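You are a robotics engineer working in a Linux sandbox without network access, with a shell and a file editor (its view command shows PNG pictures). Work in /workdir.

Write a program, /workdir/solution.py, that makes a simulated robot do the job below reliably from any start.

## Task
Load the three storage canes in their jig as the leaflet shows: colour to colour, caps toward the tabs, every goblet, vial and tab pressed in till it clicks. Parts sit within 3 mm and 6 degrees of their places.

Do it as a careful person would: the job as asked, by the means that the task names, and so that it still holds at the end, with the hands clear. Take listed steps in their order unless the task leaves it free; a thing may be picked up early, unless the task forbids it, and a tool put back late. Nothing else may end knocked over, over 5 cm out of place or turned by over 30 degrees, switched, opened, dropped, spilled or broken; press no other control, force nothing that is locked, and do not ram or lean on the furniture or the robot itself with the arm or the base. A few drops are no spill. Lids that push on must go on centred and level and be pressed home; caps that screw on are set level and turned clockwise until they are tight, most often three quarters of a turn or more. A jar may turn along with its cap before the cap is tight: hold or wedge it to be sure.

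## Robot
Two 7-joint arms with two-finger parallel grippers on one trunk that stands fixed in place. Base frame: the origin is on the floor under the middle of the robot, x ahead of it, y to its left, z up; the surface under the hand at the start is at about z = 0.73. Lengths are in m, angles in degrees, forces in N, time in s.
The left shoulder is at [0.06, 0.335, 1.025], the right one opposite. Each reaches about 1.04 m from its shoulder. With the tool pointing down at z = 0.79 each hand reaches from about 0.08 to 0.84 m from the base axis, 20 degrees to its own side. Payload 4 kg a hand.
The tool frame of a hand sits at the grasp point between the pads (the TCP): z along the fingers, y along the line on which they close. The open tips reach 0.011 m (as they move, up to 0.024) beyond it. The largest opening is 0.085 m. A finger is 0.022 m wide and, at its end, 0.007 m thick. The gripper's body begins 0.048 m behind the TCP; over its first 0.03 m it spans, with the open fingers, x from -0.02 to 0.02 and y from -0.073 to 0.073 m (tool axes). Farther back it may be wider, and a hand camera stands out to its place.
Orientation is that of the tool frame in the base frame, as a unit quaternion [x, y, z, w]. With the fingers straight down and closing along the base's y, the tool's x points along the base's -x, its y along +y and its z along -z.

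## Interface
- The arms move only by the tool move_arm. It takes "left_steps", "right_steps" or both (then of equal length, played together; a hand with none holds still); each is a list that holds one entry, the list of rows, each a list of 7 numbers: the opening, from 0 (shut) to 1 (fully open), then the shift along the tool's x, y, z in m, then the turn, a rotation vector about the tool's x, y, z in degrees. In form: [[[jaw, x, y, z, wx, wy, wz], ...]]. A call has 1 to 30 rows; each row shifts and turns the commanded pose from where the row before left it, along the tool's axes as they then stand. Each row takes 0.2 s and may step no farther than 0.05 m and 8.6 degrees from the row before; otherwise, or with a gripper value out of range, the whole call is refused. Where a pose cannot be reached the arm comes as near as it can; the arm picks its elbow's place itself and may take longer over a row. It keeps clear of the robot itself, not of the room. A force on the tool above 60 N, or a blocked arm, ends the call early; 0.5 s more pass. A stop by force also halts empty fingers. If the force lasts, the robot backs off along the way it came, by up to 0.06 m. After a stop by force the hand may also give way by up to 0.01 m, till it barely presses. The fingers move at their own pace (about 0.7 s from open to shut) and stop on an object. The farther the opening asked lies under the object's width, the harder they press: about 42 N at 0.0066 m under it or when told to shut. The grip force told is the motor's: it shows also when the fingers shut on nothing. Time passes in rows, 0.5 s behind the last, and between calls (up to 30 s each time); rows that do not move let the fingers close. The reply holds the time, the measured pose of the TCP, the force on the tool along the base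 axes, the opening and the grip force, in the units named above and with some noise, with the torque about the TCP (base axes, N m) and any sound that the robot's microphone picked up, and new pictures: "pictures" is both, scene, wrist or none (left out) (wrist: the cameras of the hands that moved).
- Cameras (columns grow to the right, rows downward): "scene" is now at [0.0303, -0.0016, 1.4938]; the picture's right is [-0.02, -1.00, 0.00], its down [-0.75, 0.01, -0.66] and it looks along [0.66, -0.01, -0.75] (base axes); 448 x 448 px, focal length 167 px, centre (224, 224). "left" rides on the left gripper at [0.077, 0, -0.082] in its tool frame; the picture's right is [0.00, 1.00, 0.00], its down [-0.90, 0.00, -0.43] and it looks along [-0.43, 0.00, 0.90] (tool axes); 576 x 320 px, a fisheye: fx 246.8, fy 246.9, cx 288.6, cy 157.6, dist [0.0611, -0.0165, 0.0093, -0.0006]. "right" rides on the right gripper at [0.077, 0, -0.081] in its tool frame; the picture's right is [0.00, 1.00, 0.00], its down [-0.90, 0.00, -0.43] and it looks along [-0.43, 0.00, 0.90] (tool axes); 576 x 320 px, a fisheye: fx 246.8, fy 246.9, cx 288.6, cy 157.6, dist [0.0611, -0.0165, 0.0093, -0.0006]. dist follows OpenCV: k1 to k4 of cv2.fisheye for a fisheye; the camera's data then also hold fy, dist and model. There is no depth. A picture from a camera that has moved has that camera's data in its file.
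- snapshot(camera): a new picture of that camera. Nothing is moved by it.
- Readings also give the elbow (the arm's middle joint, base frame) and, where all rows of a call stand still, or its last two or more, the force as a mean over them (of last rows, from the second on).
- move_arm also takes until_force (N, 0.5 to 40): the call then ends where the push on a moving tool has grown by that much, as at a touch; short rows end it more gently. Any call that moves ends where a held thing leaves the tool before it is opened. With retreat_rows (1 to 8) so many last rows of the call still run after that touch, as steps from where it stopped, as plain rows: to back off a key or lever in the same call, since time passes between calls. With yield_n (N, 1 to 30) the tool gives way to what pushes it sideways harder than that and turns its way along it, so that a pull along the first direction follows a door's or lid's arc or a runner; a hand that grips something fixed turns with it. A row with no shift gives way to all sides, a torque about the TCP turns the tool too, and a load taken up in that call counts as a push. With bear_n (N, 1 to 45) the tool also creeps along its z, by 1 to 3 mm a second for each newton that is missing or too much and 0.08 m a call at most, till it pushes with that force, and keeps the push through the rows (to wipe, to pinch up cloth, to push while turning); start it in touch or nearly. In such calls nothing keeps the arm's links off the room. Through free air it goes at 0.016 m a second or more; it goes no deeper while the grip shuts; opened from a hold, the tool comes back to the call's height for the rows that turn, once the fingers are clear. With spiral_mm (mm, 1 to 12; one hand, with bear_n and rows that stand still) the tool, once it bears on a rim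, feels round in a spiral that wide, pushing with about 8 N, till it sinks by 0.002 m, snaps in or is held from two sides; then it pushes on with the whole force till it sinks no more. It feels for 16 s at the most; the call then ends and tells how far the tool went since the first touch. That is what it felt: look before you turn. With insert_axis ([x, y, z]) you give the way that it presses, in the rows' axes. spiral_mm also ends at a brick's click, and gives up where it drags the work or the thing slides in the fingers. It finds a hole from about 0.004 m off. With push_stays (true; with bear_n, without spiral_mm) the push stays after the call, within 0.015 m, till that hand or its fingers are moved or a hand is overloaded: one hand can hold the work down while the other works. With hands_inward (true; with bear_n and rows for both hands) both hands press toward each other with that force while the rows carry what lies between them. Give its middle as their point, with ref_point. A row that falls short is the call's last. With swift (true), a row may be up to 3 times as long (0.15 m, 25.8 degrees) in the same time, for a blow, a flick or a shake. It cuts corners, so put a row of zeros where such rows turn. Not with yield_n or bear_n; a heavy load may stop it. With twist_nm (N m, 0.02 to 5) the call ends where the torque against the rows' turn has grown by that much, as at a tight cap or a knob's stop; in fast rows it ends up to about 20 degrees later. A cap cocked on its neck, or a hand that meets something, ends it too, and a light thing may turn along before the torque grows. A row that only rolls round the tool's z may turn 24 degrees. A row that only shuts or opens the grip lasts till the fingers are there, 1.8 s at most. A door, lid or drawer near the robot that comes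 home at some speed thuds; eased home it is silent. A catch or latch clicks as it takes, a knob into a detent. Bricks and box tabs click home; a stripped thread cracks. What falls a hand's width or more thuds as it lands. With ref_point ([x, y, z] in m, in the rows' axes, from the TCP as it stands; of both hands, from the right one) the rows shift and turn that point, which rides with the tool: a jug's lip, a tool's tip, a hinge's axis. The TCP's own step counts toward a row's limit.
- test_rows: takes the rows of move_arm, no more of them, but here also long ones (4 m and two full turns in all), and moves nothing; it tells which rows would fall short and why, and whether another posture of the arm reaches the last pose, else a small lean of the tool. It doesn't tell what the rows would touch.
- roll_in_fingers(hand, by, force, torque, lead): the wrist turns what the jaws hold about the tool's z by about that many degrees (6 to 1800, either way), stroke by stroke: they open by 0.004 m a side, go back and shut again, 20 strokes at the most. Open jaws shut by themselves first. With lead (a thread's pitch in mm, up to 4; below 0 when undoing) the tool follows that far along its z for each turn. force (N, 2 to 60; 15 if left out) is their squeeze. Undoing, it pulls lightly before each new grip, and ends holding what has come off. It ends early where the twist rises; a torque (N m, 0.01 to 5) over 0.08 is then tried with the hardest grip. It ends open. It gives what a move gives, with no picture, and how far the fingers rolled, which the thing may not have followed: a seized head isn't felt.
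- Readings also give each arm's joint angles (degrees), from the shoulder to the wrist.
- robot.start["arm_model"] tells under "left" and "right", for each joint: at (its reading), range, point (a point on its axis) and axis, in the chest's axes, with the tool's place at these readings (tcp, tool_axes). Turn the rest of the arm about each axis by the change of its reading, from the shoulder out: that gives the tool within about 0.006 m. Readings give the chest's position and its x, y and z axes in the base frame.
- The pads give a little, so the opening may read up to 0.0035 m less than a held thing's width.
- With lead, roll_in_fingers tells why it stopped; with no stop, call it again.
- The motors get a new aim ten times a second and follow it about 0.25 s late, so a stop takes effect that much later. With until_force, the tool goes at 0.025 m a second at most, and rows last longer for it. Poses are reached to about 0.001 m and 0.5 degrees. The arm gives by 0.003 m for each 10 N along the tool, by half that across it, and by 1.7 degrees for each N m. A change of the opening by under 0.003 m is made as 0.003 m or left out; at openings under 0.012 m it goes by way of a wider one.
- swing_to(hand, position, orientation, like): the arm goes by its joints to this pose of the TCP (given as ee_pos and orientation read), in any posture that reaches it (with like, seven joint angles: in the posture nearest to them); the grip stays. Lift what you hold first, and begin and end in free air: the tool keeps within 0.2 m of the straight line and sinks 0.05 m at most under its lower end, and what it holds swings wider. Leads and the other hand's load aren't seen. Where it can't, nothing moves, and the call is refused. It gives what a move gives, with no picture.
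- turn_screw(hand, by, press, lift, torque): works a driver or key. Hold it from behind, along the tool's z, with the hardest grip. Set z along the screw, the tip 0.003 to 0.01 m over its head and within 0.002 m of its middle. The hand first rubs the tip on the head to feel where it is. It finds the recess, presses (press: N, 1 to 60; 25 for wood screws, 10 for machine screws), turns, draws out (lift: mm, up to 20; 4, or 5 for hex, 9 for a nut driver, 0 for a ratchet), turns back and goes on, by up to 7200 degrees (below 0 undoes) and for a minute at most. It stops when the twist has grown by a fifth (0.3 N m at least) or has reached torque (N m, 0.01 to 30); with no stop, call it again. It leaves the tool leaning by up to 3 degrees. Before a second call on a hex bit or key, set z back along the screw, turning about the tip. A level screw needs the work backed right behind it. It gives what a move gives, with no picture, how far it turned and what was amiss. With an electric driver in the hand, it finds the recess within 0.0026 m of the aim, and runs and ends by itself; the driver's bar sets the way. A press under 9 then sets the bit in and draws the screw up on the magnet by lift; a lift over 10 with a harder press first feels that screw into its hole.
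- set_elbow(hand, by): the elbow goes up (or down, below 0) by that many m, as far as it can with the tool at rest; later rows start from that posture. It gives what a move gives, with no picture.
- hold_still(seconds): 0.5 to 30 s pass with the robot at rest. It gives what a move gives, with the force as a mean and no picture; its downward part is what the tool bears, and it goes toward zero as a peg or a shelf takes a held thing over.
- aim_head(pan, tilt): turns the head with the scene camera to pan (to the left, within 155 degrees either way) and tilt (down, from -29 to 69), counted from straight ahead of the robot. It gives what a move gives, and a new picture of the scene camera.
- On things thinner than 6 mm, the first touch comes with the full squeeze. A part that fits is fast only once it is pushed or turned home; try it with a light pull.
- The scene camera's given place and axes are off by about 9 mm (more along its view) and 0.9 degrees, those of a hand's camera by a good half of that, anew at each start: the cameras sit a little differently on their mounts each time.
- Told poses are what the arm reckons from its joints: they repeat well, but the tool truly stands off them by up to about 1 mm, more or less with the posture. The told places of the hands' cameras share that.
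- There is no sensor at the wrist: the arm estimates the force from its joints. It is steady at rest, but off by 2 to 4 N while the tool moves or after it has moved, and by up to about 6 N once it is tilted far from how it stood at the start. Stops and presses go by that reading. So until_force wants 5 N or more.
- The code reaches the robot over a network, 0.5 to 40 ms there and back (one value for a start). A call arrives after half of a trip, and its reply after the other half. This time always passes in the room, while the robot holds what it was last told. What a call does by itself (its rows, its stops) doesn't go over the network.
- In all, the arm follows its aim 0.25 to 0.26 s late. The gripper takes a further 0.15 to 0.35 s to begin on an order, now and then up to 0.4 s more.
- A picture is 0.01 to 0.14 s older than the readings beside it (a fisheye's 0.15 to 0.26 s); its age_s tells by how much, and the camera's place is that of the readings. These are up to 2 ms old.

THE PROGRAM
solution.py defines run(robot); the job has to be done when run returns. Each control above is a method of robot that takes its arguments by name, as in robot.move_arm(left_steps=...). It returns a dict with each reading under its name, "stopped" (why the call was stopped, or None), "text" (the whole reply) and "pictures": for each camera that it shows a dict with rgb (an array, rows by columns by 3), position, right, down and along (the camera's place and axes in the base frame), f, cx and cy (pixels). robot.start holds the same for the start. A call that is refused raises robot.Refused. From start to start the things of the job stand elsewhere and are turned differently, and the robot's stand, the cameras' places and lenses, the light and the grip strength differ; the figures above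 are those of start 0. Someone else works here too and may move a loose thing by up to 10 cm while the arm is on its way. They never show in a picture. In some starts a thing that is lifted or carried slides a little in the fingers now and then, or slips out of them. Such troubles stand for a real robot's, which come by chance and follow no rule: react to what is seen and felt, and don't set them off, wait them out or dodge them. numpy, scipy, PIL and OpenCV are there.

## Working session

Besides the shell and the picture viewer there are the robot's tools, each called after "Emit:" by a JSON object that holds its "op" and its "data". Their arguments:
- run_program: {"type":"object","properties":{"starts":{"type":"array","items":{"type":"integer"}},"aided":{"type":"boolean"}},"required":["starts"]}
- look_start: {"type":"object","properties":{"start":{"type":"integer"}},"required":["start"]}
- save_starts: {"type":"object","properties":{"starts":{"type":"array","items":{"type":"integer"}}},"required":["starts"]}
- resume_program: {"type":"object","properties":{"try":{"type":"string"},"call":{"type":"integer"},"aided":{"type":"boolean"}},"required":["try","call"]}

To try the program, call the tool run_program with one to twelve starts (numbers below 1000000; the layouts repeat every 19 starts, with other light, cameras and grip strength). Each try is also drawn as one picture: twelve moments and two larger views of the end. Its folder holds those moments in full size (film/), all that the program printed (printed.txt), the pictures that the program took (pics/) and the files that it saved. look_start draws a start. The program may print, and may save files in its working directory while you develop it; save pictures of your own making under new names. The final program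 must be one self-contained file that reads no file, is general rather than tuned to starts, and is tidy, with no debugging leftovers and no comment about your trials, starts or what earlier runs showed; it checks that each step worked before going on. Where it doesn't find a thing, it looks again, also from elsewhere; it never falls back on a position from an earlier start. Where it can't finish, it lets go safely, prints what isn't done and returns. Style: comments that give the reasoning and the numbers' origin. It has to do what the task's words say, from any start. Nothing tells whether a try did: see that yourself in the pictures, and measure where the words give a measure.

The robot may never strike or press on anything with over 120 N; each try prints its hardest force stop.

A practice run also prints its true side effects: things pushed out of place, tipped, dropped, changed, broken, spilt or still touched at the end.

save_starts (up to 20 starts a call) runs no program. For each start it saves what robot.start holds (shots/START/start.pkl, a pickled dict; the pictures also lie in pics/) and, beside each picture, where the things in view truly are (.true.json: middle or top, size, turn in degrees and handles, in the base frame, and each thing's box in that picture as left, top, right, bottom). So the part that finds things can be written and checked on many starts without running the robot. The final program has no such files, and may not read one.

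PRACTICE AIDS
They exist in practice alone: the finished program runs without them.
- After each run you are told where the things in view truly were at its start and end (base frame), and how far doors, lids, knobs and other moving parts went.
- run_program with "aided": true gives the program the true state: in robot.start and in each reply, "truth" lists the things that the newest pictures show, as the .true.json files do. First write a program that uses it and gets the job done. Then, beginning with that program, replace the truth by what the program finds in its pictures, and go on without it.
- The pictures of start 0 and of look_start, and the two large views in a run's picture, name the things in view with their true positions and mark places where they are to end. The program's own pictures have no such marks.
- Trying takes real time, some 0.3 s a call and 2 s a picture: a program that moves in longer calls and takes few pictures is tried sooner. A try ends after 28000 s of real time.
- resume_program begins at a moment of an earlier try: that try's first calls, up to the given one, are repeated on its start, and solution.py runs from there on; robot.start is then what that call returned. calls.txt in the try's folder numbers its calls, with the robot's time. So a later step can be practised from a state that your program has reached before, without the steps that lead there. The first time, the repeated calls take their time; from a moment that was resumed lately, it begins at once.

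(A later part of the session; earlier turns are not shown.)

```bash
cd /workdir && cat dev/src/a_basics.py dev/src/e_arm.py
```

```text
import collections
import functools
import itertools
import math

import cv2
import numpy as np
from scipy.spatial import ConvexHull, cKDTree
from scipy.spatial.transform import Rotation

MM = 0.001
BENCH_Z = 0.730                     # height of the bench top, from the task
X, Y, Z = np.eye(3)
RED, BLUE, GREEN, PINK, DARK, PALE, OTHER, PRINTED, NOTHING = range(9)
COLOURS = (RED, BLUE, GREEN)        # the leaflet's order
COLOUR_NAME = {RED: "red", BLUE: "blue", GREEN: "green"}


# ---------------------------------------------------------------- rigid poses

def pose(position=(0, 0, 0), axes=np.eye(3)):
    """A 4 x 4 pose from its position and its axes (as columns)."""
    result = np.eye(4)
    result[:3, :3], result[:3, 3] = axes, position
    return result


def turn(axis, degrees):
    """The pose that turns about an axis through the origin."""
    return pose(axes=Rotation.from_rotvec(np.asarray(axis) * degrees, degrees=True).as_matrix())


def shifted(frame, offset):
    """A pose moved by an offset in the base's axes."""
    return pose(offset) @ frame


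def inverse(frame):
    return pose(-frame[:3, :3].T @ frame[:3, 3], frame[:3, :3].T)


def apply(frame, points):
    return points @ frame[:3, :3].T + frame[:3, 3]


def unit(vectors):
    return vectors / (np.linalg.norm(vectors, axis=-1, keepdims=True) + 1e-12)


def angle_between(a, b):
    return math.degrees(math.acos(np.clip(unit(a) @ unit(b), -1, 1)))


def distance_between(a, b):
    return np.linalg.norm(a[:3, 3] - b[:3, 3])


def turn_between(a, b):
    """Degrees by which two poses differ in orientation."""
    return math.degrees(Rotation.from_matrix(a[:3, :3].T @ b[:3, :3]).magnitude())


def heading(vector):
    return math.degrees(math.atan2(vector[1], vector[0]))


def laid(position, yaw):
    """A level pose at a position, its x axis at a heading."""
    return pose(position) @ turn(Z, yaw)


def along(position, axis):
    """The pose whose x lies along an axis and whose y is level."""
    axis = unit(axis)
    side = unit(np.cross(Z, axis)) if abs(axis[2]) < 0.999 else Y
    return pose(position, np.column_stack([axis, side, np.cross(axis, side)]))


def ramp(value, low, high):
    """0 at low, 1 at high, straight between them."""
    return np.clip((value - low) / (high - low), 0, 1)



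# ---------------------------------------------------------------- the arms

# Shoulders from the task; link lengths from the joints' points in robot.start["arm_model"].
SHOULDER = {"left": np.array([0.06, 0.335, 1.025]), "right": np.array([0.06, -0.335, 1.025])}
UPPER_ARM, FOREARM, HAND = 0.4208, 0.3143, 0.3095
JOINT_SIGNS = {"left": np.array([-1, 1, 1, 1, 1, 1, 1]), "right": np.array([1, 1, -1, 1, -1, 1, -1])}
# Just inside the joints' ranges, and clear of a straight elbow or wrist.
JOINT_LOW = np.array([-172, -1, -172, 21, -172, 14, -172])
JOINT_HIGH = np.array([172, 124, 172, 144, 172, 116, 172])
FULL_OPENING = 0.085
NO_LOAD = np.zeros((0, 3))
DOWN = pose(axes=np.diag([-1.0, 1.0, -1.0]))    # fingers down, the camera on the robot's side
PARKED = {"left": laid((0.36, 0.55, 1.05), 180) @ DOWN, "right": laid((0.38, -0.37, 1.05), 180) @ DOWN}


def other_side(side):
    return "left" if side == "right" else "right"


def about_z(angle):
    c, s = math.cos(angle), math.sin(angle)
    return np.array([[c, -s, 0], [s, c, 0], [0, 0, 1]])


def about_y(angle):
    c, s = math.cos(angle), math.sin(angle)
    return np.array([[c, 0, s], [0, 1, 0], [-s, 0, c]])


def joints_for(side, tool, swivel):
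    """Joint angles for a tool pose, the elbow swung inward from upright; None out of reach."""
    wrist = tool[:3, 3] - HAND * tool[:3, 2] - SHOULDER[side]
    span = np.linalg.norm(wrist)
    if not 0.2 < span < UPPER_ARM + FOREARM:
        return None
    ahead = wrist / span
    up = unit(Z - ahead * ahead[2])
    inward = np.cross(up, ahead) * (1 if side == "right" else -1)
    cosine = (UPPER_ARM ** 2 + span ** 2 - FOREARM ** 2) / (2 * UPPER_ARM * span)
    swivel = math.radians(swivel)
    links = [cosine * ahead
             + math.sqrt(1 - cosine ** 2) * (math.cos(swivel) * up + math.sin(swivel) * inward)]
    links += [unit(wrist - UPPER_ARM * links[0]), tool[:3, 2]]

    # Each pair of joints, a roll and a bend, points the next link.
    axes, angles = np.eye(3), []
    for link in links:
        x, y, z = link @ axes
        angles += [math.atan2(y, x), math.acos(min(1.0, max(-1.0, z)))]
        axes = axes @ about_z(angles[-2]) @ about_y(angles[-1])
    x, y, _ = -tool[:3, 0] @ axes
    return np.degrees([*angles, math.atan2(y, x)]) * JOINT_SIGNS[side]


def links_at(side, joints):
    """Elbow, wrist and tool pose at these joint angles."""
    angles = np.radians(joints * JOINT_SIGNS[side])
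    axes, points = np.eye(3), [SHOULDER[side]]
    for k, length in enumerate((UPPER_ARM, FOREARM, HAND)):
        axes = axes @ about_z(angles[2 * k]) @ about_y(angles[2 * k + 1])
        points.append(points[-1] + length * axes[:, 2])
    return points[1], points[2], pose(points[3], axes @ about_z(angles[6] + math.pi))


def blend(start, end, share):
    """The pose a share of the way from one pose to another."""
    rotation = Rotation.from_matrix(start[:3, :3].T @ end[:3, :3]).as_rotvec()
    return pose(start[:3, 3] + share * (end[:3, 3] - start[:3, 3]),
                start[:3, :3] @ Rotation.from_rotvec(share * rotation).as_matrix())


@functools.lru_cache(maxsize=None)
def hand_points(opening_mm):
    return np.vstack([gripper_shape(opening_mm).skin, WRIST.skin])


def riding_points(opening, load=NO_LOAD):
    """Points of the hand and its load, in the tool's frame."""
    return np.vstack([hand_points(round(opening / MM)), load])


class Room:
    """Keeps the arms off the furniture, which stands fixed round the jig."""

    def __init__(self, jig):
        self.origin = jig[:3, 3]

    def clear(self, side, joints, points, margin, travelling):
        """Whether the links, and points that ride with the tool, are free at these angles."""
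        elbow, wrist, tool = links_at(side, joints)
        # The housings of elbow and wrist stand about 70 mm out from the links' lines.
        if FURNITURE.depth(np.array([elbow, wrist]) - self.origin).min() < 0.062 + 2 * margin:
            return False
        # The robot won't bring an arm nearer to its trunk or to the parked hand than about this.
        if (math.hypot(*elbow[:2]) < 0.1 or math.hypot(*wrist[:2]) < 0.22
                or math.dist(wrist[:2], PARKED[other_side(side)][:2, 3]) < 0.17):
            return False
        riding = apply(tool, points) - self.origin
        return (FURNITURE.depth(riding).min() > margin
                and not (travelling and CLUTTER.depth(riding).min() < 0))

    def posture(self, side, tool, points, travelling=False, margin=10 * MM, spare=4):
        """Joint angles that reach a pose freely, the elbow a little inward if it can; or None.

        Plans keep a margin and some spare degrees, so that a corrected pose can still be reached.
        """
        for swivel in (15, 30, 0, 45):
            joints = joints_for(side, tool, swivel)
            if (joints is not None and np.minimum(joints - JOINT_LOW, JOINT_HIGH - joints).min() > spare
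                    and self.clear(side, joints, points, margin, travelling)):
                return joints
        return None

    def hover_over(self, tool, opening, load=NO_LOAD):
        """The pose above another from which to travel. A load stays low, in case it slips out."""
        riding, rise = apply(tool, riding_points(opening, load)) - self.origin, 0.02
        for _ in range(3):
            rise += max(0, (0.01 if len(load) else 0.028) - CLUTTER.depth(riding + rise * Z).min())
        return shifted(tool, rise * Z)

    def route(self, side, start, end, points):
        """Postures to pass between two others, drawn up toward a high one as little as will do."""
        def free(a, b):
            count = int(np.abs(b - a).max() / 4) + 4
            return all(self.clear(side, a + (b - a) * k / count, points, 5 * MM, True)
                       for k in range(1, count))

        routes = [[]]
        for share, y in itertools.product((0.1, 0.2, 0.4, 0.7, 1), SHOULDER[side][1] * np.array([0.3, 1])):
            high = joints_for(side, laid((0.42, y, 1.02), 180) @ DOWN, 15)
            first, middle, last = (joints + share * (high - joints) * (np.arange(7) < 6)
                                   for joints in (start, (start + end) / 2, end))
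            routes += [[middle], [first, last]]
        for vias in routes:
            if all(map(free, [start, *vias], [*vias, end])):
                return [*vias, end]
        return None


class Arm:
    """One arm with its gripper and camera. Rows are relative, so it keeps the commanded pose."""

    def __init__(self, robot, side):
        self.robot, self.side, self.reading = robot, side, robot.start
        self.camera = Camera(robot.start["pictures"][side], self.told)
        self.aim, self.jaw, self.sounds = self.told, FULL_OPENING, ""

    def read(self, name):
        return np.array(self.reading[f"{self.side}_{name}"], float)

    def note(self, reading):
        self.reading = reading
        self.sounds += reading["text"].partition("heard:")[2].partition("\n")[0]

    @property
    def told(self):
        return pose(self.read("ee_pos"), Rotation.from_quat(self.read("orientation")).as_matrix())

    @property
    def tool(self):
        return self.camera.base @ self.told

    @property
    def joints(self):
        return self.read("joint angles")

    @property
    def width(self):
        return float(self.read("width"))

    @property
    def force(self):
        mean = self.reading.get(f"{self.side}_mean force")
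        return self.read("force") if mean is None else np.array(mean)

    @property
    def clicked(self):
        """Whether a part has snapped in, and not popped out again, since sounds were last cleared."""
        return self.sounds.rfind("snap") > self.sounds.rfind("pop")

    def move(self, target, step=0.03, rest=0, **options):
        """Goes straight to a pose and waits for rest rows. Tells whether nothing stopped it."""
        start = self.aim
        count = math.ceil(max(np.linalg.norm(target[:3, 3] - start[:3, 3]) / step,
                              turn_between(start, target) / 8) - 1e-6)
        poses = [blend(start, target, min(1, k / max(count, 1))) for k in range(count + rest + 1)]
        rows = []
        for before, after in zip(poses, poses[1:]):
            change = inverse(before) @ after
            rotation = Rotation.from_matrix(change[:3, :3]).as_rotvec(degrees=True)
            rows.append([self.jaw / FULL_OPENING, *change[:3, 3].round(7).tolist(),
                         *rotation.round(5).tolist()])
        for first in range(0, len(rows), 30):
            self.note(self.robot.move_arm(**{f"{self.side}_steps": [rows[first:first + 30]]}, **options))
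            if self.reading["stopped"]:
                self.aim = self.tool
                return False
        self.aim = poses[-1]
        return True

    def move_by(self, offset, **options):
        return self.move(shifted(self.aim, offset), **options)

    def set_jaw(self, opening):
        if 0 < abs(opening - self.jaw) < 4 * MM:    # the jaws don't make changes under 3 mm
            self.set_jaw(opening + 10 * MM)
        self.jaw = min(float(opening), FULL_OPENING)
        self.move(self.aim, rest=1)

    def swing(self, joints, splits=2):
        """Goes by the joints to a posture; a swing that is refused as too wide is halved."""
        target = links_at(self.side, joints)[2]
        try:
            self.note(self.robot.swing_to(
                hand=self.side, position=target[:3, 3].tolist(), like=joints.tolist(),
                orientation=Rotation.from_matrix(target[:3, :3]).as_quat().tolist()))
        except self.robot.Refused:
            return (splits > 0 and self.swing((self.joints + joints) / 2, splits - 1)
                    and self.swing(joints, splits - 1))
        self.aim = self.tool if self.reading["stopped"] else self.camera.base @ target
        return not self.reading["stopped"]

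    def travel(self, room, target, load=NO_LOAD):
        """Goes high over the bench to a pose, with a load given by points in the tool's frame."""
        points = riding_points(self.width, load)
        end = room.posture(self.side, target, points)
        if end is None:
            end = room.posture(self.side, target, points, margin=4 * MM, spare=0)
        route = None if end is None else room.route(self.side, self.joints, end, points)
        return route is not None and all(map(self.swing, route))

    def look(self):
        """A picture, after a rest: pictures lag by up to 0.26 s and the arm by as much."""
        self.move(self.aim, rest=1)
        picture = self.robot.snapshot(camera=self.side)["pictures"][self.side]
        return View(picture, self.camera, self.width)
```

```bash
cd /workdir && cat dev/src/g_grasps.py
```

```text
# ---------------------------------------------------------------- planning grasps
# Costs are rough marks for the risk of a move: 0 for a grasp in the open, 4 for a second handling.

PAD = 11 * MM               # half a finger's width
LEAST_GAP = 0.8 * MM        # about the error of a fitted pose
RELEASE = 10 * MM           # by which the jaws open to let a seated part go


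class Obstacles:
    """A scene as a hand from above meets it: all below a thing counts as that thing."""

    def __init__(self, scene):
        self.planes, boxes = [], []
        for shape, frame in scene:
            for solid in shape.solids:
                planes, corners = solid.planes @ inverse(frame), apply(frame, solid.corners)
                planes = planes[planes[:, 2] > -0.3]
                # A gap above a surface counts threefold: a touch from above is felt and harmless.
                self.planes.append(planes * (1 + 2 * planes[:, 2:3] ** 4))
                boxes.append((corners.min(0) - Z, corners.max(0)))
        self.low, self.high = np.array(boxes).transpose(1, 0, 2)

    def clearance(self, points, limit=5 * MM):
        """How near each row of points comes to anything, up to a limit."""
        flat = points.reshape(-1, 3)
        gaps = np.full(len(flat), limit)
        low, high = self.low - limit, self.high + limit
        for k in np.flatnonzero(((low < flat.max(0)) & (high > flat.min(0))).all(1)):
            near = np.flatnonzero(flat[:, 2] < high[k, 2])
            for axis in (0, 1):
                near = near[(flat[near, axis] > low[k, axis]) & (flat[near, axis] < high[k, axis])]
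            depth = (self.planes[k][:, :3] @ flat[near].T + self.planes[k][:, 3:]).max(0)
            gaps[near] = np.minimum(gaps[near], depth)
        return gaps.reshape(points.shape[:-1]).min(-1)

    def cost(self, points):
        gap = self.clearance(points)
        return np.where(gap < LEAST_GAP, np.inf, 3 * ramp(gap, 4 * MM, LEAST_GAP) ** 2)


@functools.lru_cache(maxsize=None)
def finger_sweep(width, opening):
    """Points in the tool's frame on the undersides of all that the fingers cross as they shut."""
    inner, outer, across = width / 2, opening / 2, np.linspace(-PAD, PAD, 9)
    points = [(x, y, 0) for x in across for y in np.linspace(inner, outer + 7.2 * MM, 7)]
    points += [(x, outer + y * MM, -6.3 * MM) for x in across for y in (10.5, 13.5)]
    points += [(x, y, z * MM) for x in (-PAD, PAD) for z in (-6.3, -13, -21, -30)
               for y in np.linspace(inner, outer + 13.5 * MM, 5)]
    points = np.array(points) + fingertip(width) * Z
    return np.vstack([points, points * (1, -1, 1)])


def hand_body(opening):
    """Points of the hand behind its pads."""
    points = hand_points(round(opening / MM))
    return points[points[:, 2] < -12 * MM]


# A way to pinch a part, in its frame and in mm: a pose between the two contacts with y along the
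# closing line and z pointing into the part; the part's width there; points that the pads should
# cover and how many make a full hold; the pads' shifts along x and depths along z to try; its
# cost; whether the part can be seated when held so.
Pinch = collections.namedtuple("Pinch", "frame width contacts full offsets dips cost seats")
# The tool's pose as the jaws start to shut, and its pose in the part's frame once they have.
Grasp = collections.namedtuple("Grasp", "cost tool grip width opening seats")


def pinch_frame(point, closing, down):
    return pose(np.array(point) * MM, np.column_stack([np.cross(closing, down), closing, down]))


def patch(xs, zs):
    return np.array([(x, 0, z) for x in xs for z in zs]) * MM


def lowest(up, *axes):
    """Of some axes and their opposites, the one that points down most."""
    return max([sign * axis for axis in axes for sign in (1, -1)], key=lambda axis: -axis @ up)


def tube_pinches(part, up):
    half = round(part.shape.corners[:, 0].max() / MM)
    offsets = np.linspace(-half, half, 15).round()
    level = unit(np.cross(up, X))
    down = np.cross(level, X)
    for roll in (0, 10, -10, 20, -20, 30, -30):
        yield Pinch(turn(X, roll) @ pinch_frame((0, 0, 0), level, down), 2 * RADIUS,
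                    patch(range(-half, half + 1), [0]), 19, offsets, (4.5, 3, 1.8),
                    (roll / 22) ** 2, True)
    if part.kind == "vial":     # it also fits between the jaws end to end, up to 25 degrees askew
        for skew in (0, 8, -8, 16, -16, 25, -25):
            c, s = math.cos(math.radians(skew)), math.sin(math.radians(skew))
            spots = np.array([-1, 1]) * (half * abs(s) - RADIUS * c) if skew else range(-4, 5, 2)
            yield Pinch(pinch_frame((0, 0, 0), c * X + s * level, down),
                        round(2 * half * c + 2 * RADIUS * abs(s)), patch(spots, [0]), len(spots),
                        range(-10, 11, 2), (4.5, 3, 1.8), 1 + (skew / 25) ** 2, False)


def tab_pinches(part, up):
    for k, closing in enumerate(np.eye(3)):
        frame = pinch_frame((0, 0, 0), closing, lowest(up, *np.delete(np.eye(3), k, 0)))
        face = (np.abs(frame[:3, [0, 2]]).T @ TAB_SIZE - 2) / 2
        yield Pinch(frame, TAB_SIZE[k], patch(*(np.linspace(-h, h, 5) for h in face)), 14,
                    range(-10, 11, 2), (5, 3.5, 2, 0, -2), 0, k == 1)


def cane_pinches(part, up):
    """Across a pair of clips, or along a clip: held so, the cane can be rolled upright."""
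    for x in CLIPS[1:]:
        cost = (x / 65) ** 2        # the cane's weight twists a grip away from its middle
        yield Pinch(pinch_frame((x, 0, 6.4), Y, lowest(up, Z)), 16.4,
                    patch((-4, 0, 4), range(-6, 7, 2)), 15, (0, 5, -5), (7, 5, 2, -1, -2.5), cost, True)
        for down in (-Z, Y, -Y):
            frame = pinch_frame((x, 0, 6.4), X, down)
            clips = np.array([(x, y, z) for y in (-7.5, 7.5) for z in np.arange(0.5, 13, 1.5)]) * MM
            yield Pinch(frame, 10, apply(inverse(frame), clips), 10, range(-15, 16, 3),
                        (7, 4, 2, 0, -3), cost + 0.3, True)


PINCHES = {"cane": cane_pinches, "goblet": tube_pinches, "vial": tube_pinches, "tab": tab_pinches}
SKEWS = {"cane": (), "goblet": (22, -22, 45, -45), "vial": (22, -22, 45, -45), "tab": (14, -14, 28, -28)}
# The room left beside a part for either finger, in mm, and its cost.
SLACKS = np.array([(6, 6, 0), (4, 4, 0.2), (2.5, 2.5, 0.8), (1.3, 1.3, 2.2), (2, 6, 1), (6, 2, 1),
                   (1.2, 4, 2), (4, 1.2, 2), (1.2, 10, 2.5), (10, 1.2, 2.5)])


def skewed(frame, skew):
    """A pose turned about the upright line through its origin."""
    return laid(frame[:3, 3], skew) @ pose(axes=frame[:3, :3])


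def grasps_at(part, pinch, lean, skew, obstacles):
    """The grasps along one pinch at one lean and skew that hold the part and leave the fingers free."""
    width, tilt, frame = pinch.width * MM, turn(Y, lean), skewed(part.frame, skew)
    askew = math.radians(abs(skew))
    openings = width / math.cos(askew) + 2 * PAD * math.tan(askew) + SLACKS[:, :2].sum(1) * MM
    asides = np.outer(SLACKS[:, 0] - SLACKS[:, 1], Y) * MM / 2
    sweeps = np.array([finger_sweep(width, opening) for opening in openings]) + asides[:, None]
    held = []
    for offset, dip in itertools.product([0] if skew else pinch.offsets, pinch.dips):
        # The pads' lowest corner goes as deep as the dip.
        tips = pose((offset * MM, 0, dip * MM - PAD * abs(tilt[2, 0]))) @ tilt
        x, _, z = apply(inverse(tips), pinch.contacts).T
        hold = min(1, ramp(np.minimum(PAD - np.abs(x), -z), 0, 3 * MM).sum() / pinch.full)
        if hold > 0.2:
            held.append((5 * (1 - hold) ** 2 + (offset / 40) ** 2, pinch.seats and hold > 0.5 and not skew,
                         pinch.frame @ tips @ pose(-fingertip(width) * Z)))
    if not held:
        return
    costs = obstacles.cost(np.array([apply(frame @ grip, sweeps) for *_, grip in held]))
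    for (cost, seats, grip), options in zip(held, costs + SLACKS[:, 2]):
        k = options.argmin()
        tool = frame @ grip @ pose(asides[k])
        # A grasp like one that has failed is likely to fail again.
        cost += options[k] + sum(3 for failed in part.failures
                                 if abs(failed[:3, 1] @ tool[:3, 1]) > 0.97
                                 and np.linalg.norm(failed[:3, 3] - tool[:3, 3]) < 7 * MM)
        if cost < np.inf:
            for flip in (np.eye(4), turn(Z, 180)):
                yield Grasp(cost, tool @ flip, grip @ flip, width, openings[k], seats)


def free_grasps(part, obstacles):
    """All grasps of a part as it lies, the cheapest first; dear ones are worked out on demand.

    With room round it, a part can also be taken askew: it turns into line as the jaws shut.
    """
    skews = [0] + [skew for skew in SKEWS[part.kind] if obstacles.clearance(
        apply(skewed(part.frame, skew), part.shape.skin) + 2 * MM * Z) > 0]
    groups, waiting = [], []
    for pinch, lean, skew in itertools.product(PINCHES[part.kind](part, part.frame[2, :3]),
                                               range(-50, 51, 10), skews):
        axes = (part.frame @ pinch.frame @ turn(Y, lean))[:3, :3]
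        slant = angle_between(axes[:, 2], -Z)
        if slant < 52 and abs(axes[2, 1]) < 0.65 and (not skew or pinch.width < 20):
            cost = pinch.cost + (slant / 45) ** 2 + (3 + abs(skew) / 30 if skew else 0)
            groups.append((cost, pinch, lean, skew))
    for least, *way in [*sorted(groups, key=lambda group: group[0]), [np.inf]]:
        waiting.sort(key=lambda grasp: -grasp.cost)
        while waiting and waiting[-1].cost <= least:
            yield waiting.pop()
        if way:
            waiting += [grasp._replace(cost=grasp.cost + least) for grasp in grasps_at(part, *way, obstacles)]


def load_of(part, grasp):
    """A held part's corners in the tool's frame."""
    return apply(inverse(grasp.grip), part.shape.corners)


def backed_off(tool, distance=0.03):
    return tool @ pose(-distance * Z)


def wrist_cost(side, start, tool):
    """The cost of rolling the wrist from an angle to where a pose needs it: 9 s for a half turn."""
    joints = joints_for(side, tool, 15)
    return (0, start) if joints is None else (abs(joints[6] - start) / 225, joints[6])


def free_spots(origin, scene, part):
    """Free places on the bench before the jig, within reach of both arms; the roomiest first."""
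    grid = level_grid((-0.26, -0.16), (-0.11, 0.21), 0.02, 0).reshape(-1, 3) + origin
    things = np.vstack([apply(frame, shape.skin) for shape, frame in scene
                        if shape not in (BENCH, FURNITURE, ODDMENTS)])
    length = part.shape.corners[:, 0].max()
    line = np.outer(np.linspace(-length, length, 25), Y)
    room = cKDTree(things[:, :2]).query((grid[:, None] + line)[..., :2])[0].min(1)
    merit = np.minimum(room, 0.06) - 0.1 * np.linalg.norm(grid[:, :2] - (0.45, -0.03), axis=1)
    spots = []
    for k in np.argsort(-merit):
        if room[k] > 0.02 and all(np.linalg.norm(grid[k, :2] - spot) > 0.05 for spot in spots):
            spots.append(grid[k, :2])
    return spots[:3]


# A handling: who takes a part how, and the part's pose when it is let go, in its seat or not.
Plan = collections.namedtuple("Plan", "cost side grasp end seated")
# The tool's poses at the start and finish of a drag, and the part's pose after it.
Drag = collections.namedtuple("Drag", "cost side start finish end")


class Planner:
    """Plans one handling of a part: into its seat if it can be, else to a better place.

    Without a seat, the part is only to be put out of the way.
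    """

    def __init__(self, room, scene, part, seat):
        self.room, self.obstacles, self.part, self.seat = room, Obstacles(scene), part, seat
        self.spots = free_spots(room.origin, scene, part)
        self.out_of_reach = set()

    def reaches(self, side, tool, opening, load=NO_LOAD):
        """Whether an arm can go down to a pose from above, with the rest of the hand free."""
        key = side, *tool[:3, 1:3].round(1).flat, *tool[:3, 3].round(2)
        if key not in self.out_of_reach:
            room, points = self.room, riding_points(opening, load)
            if (room.posture(side, tool, points, margin=3 * MM) is not None
                    and all(room.posture(side, room.hover_over(low, opening), points) is not None
                            for low in (tool, backed_off(tool)))
                    and self.obstacles.clearance(apply(tool, hand_body(opening))) > 4 * MM):
                return True
            self.out_of_reach.add(key)
        return False

    def into_seat(self, side, grasp):
        """The cost and the part's pose for seating it, or None. A tube may go in at any roll."""
        if self.seat is None or not grasp.seats:
            return None
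        ends = [self.seat, self.seat @ turn(Z, 180)] if self.part.kind == "tab" else [self.seat]
        if self.part.kind in ("goblet", "vial"):
            level = -math.degrees(math.atan(grasp.grip[2, 1] / (grasp.grip[1, 1] + 1e-9)))
            level += 180 * ((turn(X, level) @ grasp.grip)[2, 2] > 0)
            ends = [self.seat @ turn(X, level + roll) for roll in (0, 7, -7, 14, -14)]
        for end in ends:
            tool = end @ grasp.grip
            slant = angle_between(tool[:3, 2], -Z)
            if slant < (36 if self.part.kind == "cane" else 23):
                cost = self.obstacles.cost(apply(tool, finger_sweep(grasp.width, grasp.width + RELEASE)))
                if cost < np.inf and self.reaches(side, tool, grasp.width + RELEASE,
                                                  load_of(self.part, grasp)):
                    return cost + (slant / 18) ** 2, end
        return None

    def tipped(self):
        """Orientations to let the part go in, each with the cost of what is then still to do.

        A hand leans 55 degrees at most. From 20 degrees short of a face, a tab or cane drops onto
        that face; one that lies upside down gets there by way of its side.
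        """
        axes = pose(axes=self.part.frame[:3, :3])
        if self.part.kind in ("goblet", "vial"):
            level = laid((0, 0, 0), heading(axes[:3, 0])) @ inverse(along((0, 0, 0), axes[:3, 0])) @ axes
            return [(level @ turn(X, roll), abs(roll) / 30) for roll in (0, 10, -10, 20, -20)]
        off = angle_between(axes[:3, 2], Z)
        upright = turn(unit(np.cross(axes[:3, 2], Z)), off) @ axes
        if off > 150:
            upright = laid((0, 0, 0), heading(axes[:3, 0]))
        pivots = [X] if self.part.kind == "cane" else [X, Y]
        rolls = [(0, 0), (8, 0.3), (15, 0.5), (20, 0.8)]
        if off > 115:
            rolls += [(90, 4), (98, 4.3), (105, 4.5), (112, 5)]
        ways = [(upright @ turn(pivot, sign * roll), cost)
                for roll, cost in rolls for pivot in pivots for sign in (1, -1)]
        return ways + [(axes, 5 + 4 * (off > 115))] * (off > 20)

    def onto_bench(self, side, grasp):
        """The cost and the part's pose for laying it on a free spot, turned for its next handling."""
        part = self.part
        sweep = apply(grasp.grip, finger_sweep(grasp.width, grasp.opening))
        for axes, cost in self.tipped:
            slant = angle_between(axes[:3, :3] @ grasp.grip[:3, 2], -Z)
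            rest = -(part.shape.corners @ axes[2, :3]).min()
            fall = max(0, -(sweep @ axes[2, :3]).min() - rest + 0.5 * MM)     # if the fingers land first
            if fall > 3 * MM or slant > 55.5:
                continue
            # Lengthwise like the seats; a tab that is still to be tipped with its label to the right.
            lying = part.kind == "tab" and 45 < angle_between(axes[:3, 2], Z) < 135
            now = heading(axes[:3, 2 if lying else 0])
            extras = (0, 180) if part.kind == "cane" else (0, 45, -45, 180, 90, -90)
            for extra, spot in itertools.product(extras, self.spots):
                end = laid((*spot, BENCH_Z + rest + fall), -90 + extra - now) @ axes
                if self.reaches(side, end @ grasp.grip, grasp.opening, load_of(part, grasp)):
                    awkward = 0 if part.kind == "tab" and not lying else abs(extra) / 90
                    return 4 + cost + fall / MM / 2 + awkward + (slant / 70) ** 2, end
        return None

    def best(self, arms):
        """The cheapest plan, or None; of two arms, the first is preferred."""
        best = Plan(np.inf, None, None, None, False)
        upright = self.part.kind in ("goblet", "vial") or self.part.frame[2, 2] > 0.1
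        least = 0 if self.seat is not None and upright else 4
        for grasp in free_grasps(self.part, self.obstacles):
            if grasp.cost + least >= best.cost:
                break
            for rank, arm in enumerate(arms):
                cost, wrist = wrist_cost(arm.side, arm.joints[6], grasp.tool)
                cost += grasp.cost + 0.7 * rank
                if cost + least >= best.cost or not self.reaches(arm.side, grasp.tool, grasp.opening):
                    continue
                result = self.into_seat(arm.side, grasp)
                seated = result is not None
                if not seated and cost + 4 < best.cost:
                    result = self.onto_bench(arm.side, grasp)
                if result:
                    cost += result[0] + wrist_cost(arm.side, wrist, result[1] @ grasp.grip)[0]
                    if cost < best.cost:
                        best = Plan(cost, arm.side, grasp, result[1], seated)
        return best if best.grasp else None

    def drag(self, sides):
        """For a part hemmed in: the best way for shut fingertips to press on its top and move it.

        A tube that is moved sideways rolls, and so goes half as far as the fingers.
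        """
        part, best = self.part, None
        level = laid(part.frame[:3, 3], heading(part.frame[:3, 1]) - 90)
        skin = apply(part.frame, part.shape.skin)
        tips = finger_sweep(0.0, 0.0)
        rolls = part.kind in ("goblet", "vial")
        for x, y in ((0, 7), (0, -7), (0, 10), (0, -10), (0, 15), (0, -15),
                     (15, 0), (-15, 0), (30, 0), (-30, 0)):
            shift = level[:3, :3] @ (x, y, 0) * MM
            # Raised a little, the part is clear of what it lies on, and meets only what bars its way.
            if min(self.obstacles.clearance(skin + share * shift + 2 * MM * Z) for share in (0.5, 1)) < 0:
                continue
            moved = Part(part.kind, part.colour, shifted(part.frame, shift))
            grasp = next(free_grasps(moved, self.obstacles), None)
            cost = math.hypot(x, y) / 10 + (x != 0) + (grasp.cost if grasp else np.inf)
            if cost >= (best.cost if best else np.inf):
                continue
            lead = shift / 2 if rolls and y else np.zeros(3)
            half = part.shape.corners[:, 0].max()
            for share, yaw, side in itertools.product((0, 0.35, -0.35, 0.7, -0.7), (90, -90, 0, 180), sides):
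                spot = apply(part.frame, share * half * X)
                spot[2] = skin[np.linalg.norm((skin - spot)[:, :2], axis=1) < PAD, 2].max() + fingertip(0.0)
                start = shifted(pose(spot, level[:3, :3]), -lead) @ turn(Z, yaw) @ DOWN
                finish = shifted(start, shift + 2 * lead)
                if all(self.obstacles.clearance(apply(tool, tips)) > LEAST_GAP
                       and self.reaches(side, tool, 0.0) for tool in (start, finish)):
                    best = Drag(cost, side, start, finish, moved.frame)
                    break
        return best
```

```bash
cd /workdir && cat dev/src/h_bench.py dev/src/c_models.py
```

```text
# ---------------------------------------------------------------- keeping track of the bench

# A place to fill: its part's kind and colour, and the part's x and z on the cane in mm.
Seat = collections.namedtuple("Seat", "kind colour x z")
# The leaflet's steps; within one, the order is free.
STEPS = [[Seat("cane", colour, 0, 0) for colour in COLOURS],
         [Seat("goblet", colour, -87.8, 8.2) for colour in COLOURS],
         *([Seat("vial", colour, x, 8.2) for x in (-10, 42, 94)] for colour in COLOURS),
         [Seat("tab", colour, 131.2, 10.5) for colour in COLOURS]]
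SEATS = [seat for step in STEPS for seat in step]

# Points to look at (x, y from the jig's middle) and the hand's yaw. The jig is seen with the
# hand turned three ways, which tells the camera's own errors from the jig's place.
JIG_STATIONS = {"right": [(0, -0.02, 90), (0, 0.12, 90), (0, 0, 180), (0, 0.02, -90), (0, -0.12, -90)],
                "left": [(0, 0.02, 90), (0, 0.15, 90), (0, 0.08, 180), (0, 0.12, -90)]}
BENCH_STATIONS = {"right": [(0.13, 0.06), (0.13, -0.08), (0.14, -0.22), (0.2, -0.35),
                            (-0.16, -0.35), (-0.16, -0.22), (-0.16, -0.08), (-0.16, 0.06)],
                  "left": [(0.14, 0.2), (0.2, 0.34), (0.14, 0.48),
                           (-0.16, 0.48), (-0.16, 0.34), (-0.16, 0.2)]}
INSPECTION = [(0.03, 0.1), (-0.03, 0.05), (0.03, 0), (-0.03, -0.05), (0.03, -0.1), (-0.03, -0.13)]
CLOSE = 0.17        # the camera's height for a close look: 0.7 mm a pixel, the fingertips 65 mm up
# How far the jig may seem off from another posture of the arm, in mm and degrees. Its height is
# left alone: blur makes coloured things look larger, and so about 1 mm nearer.
POSTURE_SPREAD = spread((1.5, 1.5, 0.01), (0.01, 0.01, 0.3))


class Bench:
    """What is known of the bench, and the looking that keeps it up to date."""

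    def __init__(self, robot):
        self.robot = robot
        self.arms = {side: Arm(robot, side) for side in ("right", "left")}
        self.working = self.jig = self.room = None
        self.fixed, self.fixtures = [], {}      # the furniture; the poses of the jig and the trays
        self.loose, self.seated = [], {}

    def scene(self, without=None):
        parts = [*self.loose, *self.seated.values()]
        return [*self.fixed, *self.fixtures.items(), *(part.item for part in parts if part is not without)]

    def seat_pose(self, seat):
        return self.jig @ pose(np.array([seat.x, RAIL_Y[seat.colour], RAIL_TOP + seat.z]) * MM)

    def on_jig(self, part):
        """Whether a part reaches over the jig's plate, to where fingers will have to work."""
        local = apply(inverse(self.jig) @ part.frame, part.shape.skin)
        return bool((np.abs(local[:, :2]) < (165 * MM, 70 * MM)).all(1).any())

    def both(self, first=None):
        """The two arms; the working one first, if no other side is given."""
        first = first or self.working
        return self.arms[first], self.arms[other_side(first)]

    def park(self, side):
        return self.arms[side].travel(self.room, PARKED[side])

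    def take(self, side):
        """An arm to work with; the other one is parked out of its way first."""
        if self.working != side:
            self.park(other_side(side))
            self.working = side
        return self.arms[side]

    def viewpoint(self, side, target, yaw, distance):
        """A tool pose that has a point in the clear middle of its picture, or None.

        The point lies 15 degrees off the fingers' direction, seen from the camera at
        (77, 0, -82) mm. Out of reach, the hand leans toward its shoulder or the open bench.
        """
        upright = turn(Z, yaw) @ DOWN @ pose((0.27 * distance - 0.077, 0, 0.082 - distance))
        for lean in (0, 10, 20, 30, 40):
            for toward in (SHOULDER[side], self.jig[:3, 3] - 0.2 * X):
                tool = pose(target) @ turn(unit(np.cross(Z, toward - target)), lean) @ upright
                tool = shifted(tool, Z * 0.7 * distance * (1 - math.cos(math.radians(lean))))
                if self.room.posture(side, tool, riding_points(FULL_OPENING), True) is not None:
                    return tool
        return None

    def pictures(self, side, tools):
        arm = self.take(side)
        return [arm.look() for tool in tools if tool is not None and arm.travel(self.room, tool)]

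    def look_at(self, side, stations, distance):
        return self.pictures(side, [self.viewpoint(side, self.jig[:3, 3] + (x, y, 0), yaw, distance)
                                    for x, y, yaw in stations])

    def set_jig(self, jig):
        self.jig, self.room, self.fixtures[JIG] = jig, Room(jig), jig
        self.fixed = [(shape, pose(jig[:3, 3])) for shape in (FURNITURE, BENCH, ODDMENTS)]

    def locate_jig(self):
        """Finds the jig roughly, if need be from higher up. Tells whether it is found."""
        views = [View(self.robot.start["pictures"][side], arm.camera, arm.width)
                 for side, arm in self.arms.items()]
        for offset in (0.08 * Z, 0.06 * X, None):
            jig = find_jig(views)
            if jig is not None:
                self.set_jig(jig)
                return True
            if offset is not None:
                for arm in self.arms.values():
                    arm.move_by(offset, until_force=10)
                views = [arm.look() for arm in self.arms.values()]
        return False

    def calibrate(self, side):
        """Fits one camera to the jig; the right arm's reckoning is the common one. Gives the views."""
        arm = self.arms[side]
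        for distance in (0.22, 0.25, 0.19):
            views = self.look_at(side, JIG_STATIONS[side], distance)
            jig = calibrate(arm.camera, self.jig, views) if views else None
            if jig is not None:
                if side == "right":
                    self.set_jig(jig)
                else:
                    arm.camera.base = self.jig @ inverse(jig)
                    arm.aim = arm.camera.base @ arm.aim
                return views
        return None

    def survey(self, first=False):
        """Looks over the whole bench and finds all loose parts and trays anew."""
        views = []
        for side in self.arms:
            near = self.calibrate(side) if first else self.look_at(side, JIG_STATIONS[side], 0.22)
            if near is None:
                return False
            views += near + self.look_at(side, [(x, y, -90) for x, y in BENCH_STATIONS[side]], 0.27)
        wanted = collections.Counter(seat[:2] for seat in SEATS if seat not in self.seated)
        low, high = self.jig[:2, 3] + BENCH_LOW, self.jig[:2, 3] + BENCH_HIGH
        self.loose, self.fixtures = [], {JIG: self.jig}
        self.loose = find_parts(views, low, high, self.scene(), wanted)
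        self.fixtures.update(find_trays(views, low, high, self.scene()))
        return True

    def close_views(self, side, part, yaw):
        """Three close pictures round a part, at about a yaw; along it if it is a cane."""
        def tools(yaw):
            if part.kind == "cane":
                targets = apply(part.frame, np.array([(-90, 30, 0), (0, -30, 0), (90, 30, 0)]) * MM)
            else:
                aside = 95 if part.kind == "tab" else 65    # a tab's sides tell where its label is
                targets = apply(laid(part.frame[:3, 3], yaw),
                                np.array([(25, aside, 0), (-45, 0, 0), (25, -aside, 0)]) * MM)
            return [self.viewpoint(side, target, yaw, CLOSE) for target in targets]

        def leaning(tools):
            return sum(90 if tool is None else angle_between(tool[:3, 2], -Z) for tool in tools)

        choice = tools(yaw)
        if leaning(choice) > 35:
            choice = min([choice, *map(tools, (-90, 90, 180, 0))], key=leaning)
        return self.pictures(side, choice)

    def refit(self, part, views):
        """Fits a part to close views, or finds it anew in them. Tells whether it is there."""
        if not views:
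            return False
        scene = self.scene(part)
        frame, quality = best_fit(part, part.frame, views, scene)
        if quality < 0.6:
            middle, reach = part.frame[:2, 3], 0.16 + part.shape.corners[:, 0].max()
            for found in find_parts(views, middle - reach, middle + reach, scene,
                                    {(part.kind, part.colour): 1}):
                if found.quality > quality:
                    frame, quality = found.frame, found.quality
        if quality > TRUE_FIT:
            part.frame, part.quality = frame, quality
        return quality > TRUE_FIT

    def examine(self, side, part, yaw):
        """Measures a part and what lies round it from close by. Tells whether it is there."""
        before = part.frame
        views = self.close_views(side, part, yaw)
        if not self.refit(part, views):
            return False
        if distance_between(before, part.frame) > 0.03:     # seen only from the side so far
            views = self.close_views(side, part, yaw)
            if not self.refit(part, views):
                return False

        def near(shape, frame):
            return shape.depth(apply(inverse(frame) @ part.frame, part.shape.corners)).min() < 0.04

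        for shape, frame in list(self.fixtures.items()):
            if near(shape, frame):
                start, sigma = (self.jig, POSTURE_SPREAD) if shape is JIG else (frame, TRAY_SPREAD)
                others = [item for item in self.scene() if item[0] is not shape]
                frame, quality = fit(shape, start, views, sigma, others)
                if quality > 0.3:
                    self.fixtures[shape] = frame
        for other in self.loose:
            if other is not part and near(*other.item):
                frame, quality = fit(*other.item, views, ROUGH[other.kind], self.scene(other))
                if quality > TRUE_FIT:
                    other.frame = frame
        return True

    def search(self, side, part):
        """Looks for a part that is not where it was: round that place, then all over the bench."""
        targets = part.frame[:3, 3] + np.array([(1, 1, 0), (1, -1, 0), (-1, -1, 0), (-1, 1, 0)]) * 0.07
        targets[:, 2] = BENCH_Z
        if not self.refit(part, self.pictures(side, [self.viewpoint(side, target, -90, 0.25)
                                                     for target in targets])):
            self.survey()

    def sits(self, seat, views):
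        """Whether views show a seat's part in it, within the task's 3 mm and 6 degrees."""
        part, place = self.seated[seat], self.seat_pose(seat)
        frame, quality = fit(part.shape, place, views, spread(2, 2), self.scene(part))
        ends = np.outer((-1, 1), part.shape.corners[:, 0].max() * X)
        miss = np.linalg.norm(apply(frame, ends) - apply(place, ends), axis=1).max()
        log("sits", part, "q%.2f miss %.1f" % (quality, miss / MM), es(inverse(place) @ frame))
        return (quality > TRUE_FIT and miss < 3 * MM
                and (seat.kind in ("goblet", "vial") or turn_between(frame, place) < 6))

    def inspect(self):
        """Looks at the jig and takes the parts that don't sit right, seen twice, for loose again.

        A cane is hidden by what is clicked into it, but sits if that does.
        """
        loaded = {seat.colour for seat in self.seated if seat.kind != "cane"}
        doubtful = [seat for seat in self.seated if seat.kind != "cane" or seat.colour not in loaded]
        for yaw in (-90, 90):
            views = self.look_at("right", [(x, y, yaw) for x, y in INSPECTION if doubtful], CLOSE)
            doubtful = [seat for seat in doubtful
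                        if not self.sits(seat, nearest_views(views, self.seat_pose(seat), 6))]
        self.loose += [self.seated.pop(seat) for seat in doubtful]

# All sizes below are in mm and were measured in close pictures of the hand cameras.
# The jig's frame: origin on the bench under its middle, x along the rails toward
# "TABS THIS END", y away from the robot.
RAIL_Y = {RED: -46, BLUE: 0, GREEN: 46}
RAIL_TOP, PLATE_TOP = 18, 8
CLIPS = (-120, -56, -23, 29, 81)    # along a cane, from its middle
STRIP = 2                           # thickness of a cane's strip
RADIUS = 6.2                        # of goblets and vials
TAB_SIZE = np.array([12, 16, 17])


def tube(x, colour):
    """A length of goblet or vial, along x."""
    angles = np.linspace(0, 2 * np.pi, 20, endpoint=False)
    return Solid([(end, RADIUS * math.cos(a), RADIUS * math.sin(a)) for end in x for a in angles],
                 colour, rims=True)


def pocket(end, y, colour):
    """One of a rail's two end blocks: a back wall and two cheeks, all with lead-in slopes."""
    back = [(145.6, PLATE_TOP), (145.6, 21.8), (148.7, 25.3), (157.6, 25.3), (157.6, PLATE_TOP)]
    solids = [Solid([(end * x, y + side, z) for x, z in back for side in (-10.3, 10.3)], colour)]
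    cheek = [(6.4, PLATE_TOP), (6.4, 21.8), (9, 25.3), (10.3, 25.3), (10.3, PLATE_TOP)]
    for side in (-1, 1):
        solids.append(Solid([(end * x, y + side * w, z) for w, z in cheek for x in (139.5, 147)],
                            colour))
    return solids


def jig_shape():
    solids = [box((-172, 172), (-75, 75), (0, PLATE_TOP), OTHER)]
    for colour, y in RAIL_Y.items():
        solids.append(box((-145.6, 145.6), (y - 6.3, y + 6.3), (PLATE_TOP, RAIL_TOP), DARK))
        solids += pocket(-1, y, colour) + pocket(1, y, colour)
    return Shape(solids, 2 * MM)


def cane_shape(colour):
    """Origin under the strip's middle, x toward the blade, z up between the clips."""
    solids = [box((-145, 145), (-6, 6), (0, STRIP), colour),
              box((-138.3, -137), (-6, 6), (STRIP, 12), colour),      # the goblet's foot rest
              box((130, 132.4), (-3.7, 3.7), (STRIP, 11), colour)]    # the blade for the tab
    for x, side in itertools.product(CLIPS, (-1, 1)):
        solids.append(box((x - 5, x + 5), (side * 6.7, side * 8.2), (0, 12.8), colour))
    return Shape(solids, 2 * MM)


def goblet_shape(colour):
    """Origin in the middle, x toward the white cap."""
    return Shape([tube((-47.5, 35), colour), tube((35, 47.5), OTHER)])


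def vial_shape(colour):
    """Origin in the middle, x toward the coloured cap; a pink band lies near the foot."""
    return Shape([tube((10.5, 23), colour), tube((-13.6, 10.5), OTHER),
                  tube((-19.6, -13.6), PINK), tube((-23, -19.6), OTHER)])


def tab_shape(colour):
    """Origin in the middle, x along the cane, z from the slot to the white label."""
    return Shape([box((-6, 6), (-8, 8), (-8.5, 8.5), colour),
                  box((-5, 5), (-6.5, 6.5), (8.5, 8.7), OTHER, rims=True)], 1 * MM)


def pale_topped(x, y, z):
    """A block of a tray: its top is pale and its sides lie in shade."""
    return [box(x, y, (z[0], z[1] - 0.1), OTHER), box(x, y, (z[1] - 0.1, z[1]), PALE, rims=True)]


def tray_shape(half_x, half_y, cradles, half_length, posts):
    """A plate with cradles: each a ridge along y with two posts at its left end."""
    solids = pale_topped((-half_x, half_x), (-half_y, half_y), (0, 4))
    for x, y in cradles:
        solids += pale_topped((x - 4, x + 4), (y - half_length, y + half_length), (4, 12))
        solids += [box((x + side * 6.7, x + side * 10), (y + posts - 3, y + posts + 3), (4, 20.5), OTHER)
                   for side in (-1, 1)]
    return Shape(solids, 2 * MM)


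JIG = jig_shape()
# The vials' tray, the goblets' tray and the canes' rack stand loose and are only in the way.
TRAYS = (tray_shape(108, 70, [(x, 36) for x in range(-88, 89, 44)]
                    + [(x, -36) for x in range(-88, 45, 44)], 16, 12.5),
         tray_shape(64, 62, [(-44, 0), (0, 0), (44, 0)], 36, 32),
         Shape(pale_topped((-50, 50), (-75, 75), (0, 4)) + pale_topped((-56.5, 56.5), (75, 87), (0, 12))
               + pale_topped((-56.5, 56.5), (-87, -75), (0, 12)), 2 * MM))
SHAPES = {(kind, colour): build(colour) for colour in COLOURS
          for kind, build in (("cane", cane_shape), ("goblet", goblet_shape),
                              ("vial", vial_shape), ("tab", tab_shape))}


def fingertip(opening):
    """How far the tips reach past the TCP: 57 mm links swing them back as they open."""
    return 0.0242 - 0.0525 * (1 - math.sqrt(1 - ((opening / 2 - 0.0047) / 0.057) ** 2))


@functools.lru_cache(maxsize=None)
def gripper_shape(opening_mm):
    """Fingers and palm in the tool's frame: what the hand's own camera sees of it."""
    half, tip = opening_mm / 2, fingertip(opening_mm * MM) / MM
    solids = [box((-20, 20), (-40, 40), (-100, -48), OTHER)]
    for side in (-1, 1):
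        links = [(half + 1, tip - 37), (half + 14, tip - 37), (half + 33, tip - 44),
                 (65 + half / 4, -64 - half / 3), (62 + half / 4, -75 - half / 3), (5, -92)]
        solids += [box((-11, 11), (side * half, side * (half + 7.2)), (tip - 38, tip), OTHER),
                   box((-11, 11), (side * half, side * (half + 13.5)), (tip - 40, tip - 6.3), OTHER),
                   Solid([(x, side * y, z) for y, z in links for x in (-19, 19)], OTHER)]
    return Shape(solids, 6 * MM)


# Behind the gripper: its coupling, the hand camera with its bracket, and the wrist.
WRIST = Shape([box((-58, 42), (-42, 42), (-135, -80), OTHER),
               box((40, 102), (-28, 28), (-125, -72), OTHER),
               box((-48, 88), (-48, 48), (-190, -125), OTHER),
               box((-50, 50), (-50, 50), (-300, -190), OTHER)], 12 * MM)


def leaflet(foot, y):
    """A leaflet on its stand, 310 mm long and leaning back by 29 degrees, with the room under it."""
    outline = [(foot, 0), (foot + 150, 275), (450, 275), (450, 0)]
    return Solid([(x, side, z) for x, z in outline for side in y], PRINTED)


# The fixed surroundings, from the jig's middle along the base's axes: two walls, this job's
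# leaflet, and beyond the yellow line the neighbour's leaflet and rig.
FURNITURE = Shape([box((-1500, 1500), (-900, -457), (-700, 1500), OTHER),
                   box((450, 900), (-900, 1500), (-700, 1500), OTHER),
                   leaflet(230, (-212, 212)), leaflet(165, (525, 1100)),
                   box((-125, 130), (580, 1100), (0, 190), OTHER)])
BENCH = Shape([box((-360, 450), (-430, 1100), (-30, 0), OTHER)])
# The bench's blue name plate, and the neighbour's small things just beyond the yellow line.
ODDMENTS = Shape([box((-348, -313), (-102, 102), (0, 0.3), BLUE),
                  box((-114, -60), (378, 414), (0, 22), OTHER),
                  box((-114, -40), (440, 467), (0, 20), OTHER),
                  box((-114, -38), (493, 547), (0, 24), RED),
                  box((-13, 17), (392, 422), (0, 22), OTHER),
                  box((55, 91), (392, 428), (0, 20), OTHER),
                  box((64, 92), (460, 488), (0, 17), BLUE),
                  box((-1, 25), (455, 481), (0, 58), RED),
                  box((-14, 115), (517, 575), (0, 15), PINK)], 3 * MM)
# Loose things stand no taller than this; a travelling hand keeps above it.
CLUTTER = Shape([box((-400, 450), (-460, 1100), (-50, 42), OTHER),
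                 box((-130, 130), (375, 600), (0, 60), OTHER)])
BENCH_LOW, BENCH_HIGH = np.array([-0.37, -0.46]), np.array([0.42, 0.56])    # where parts can lie
```

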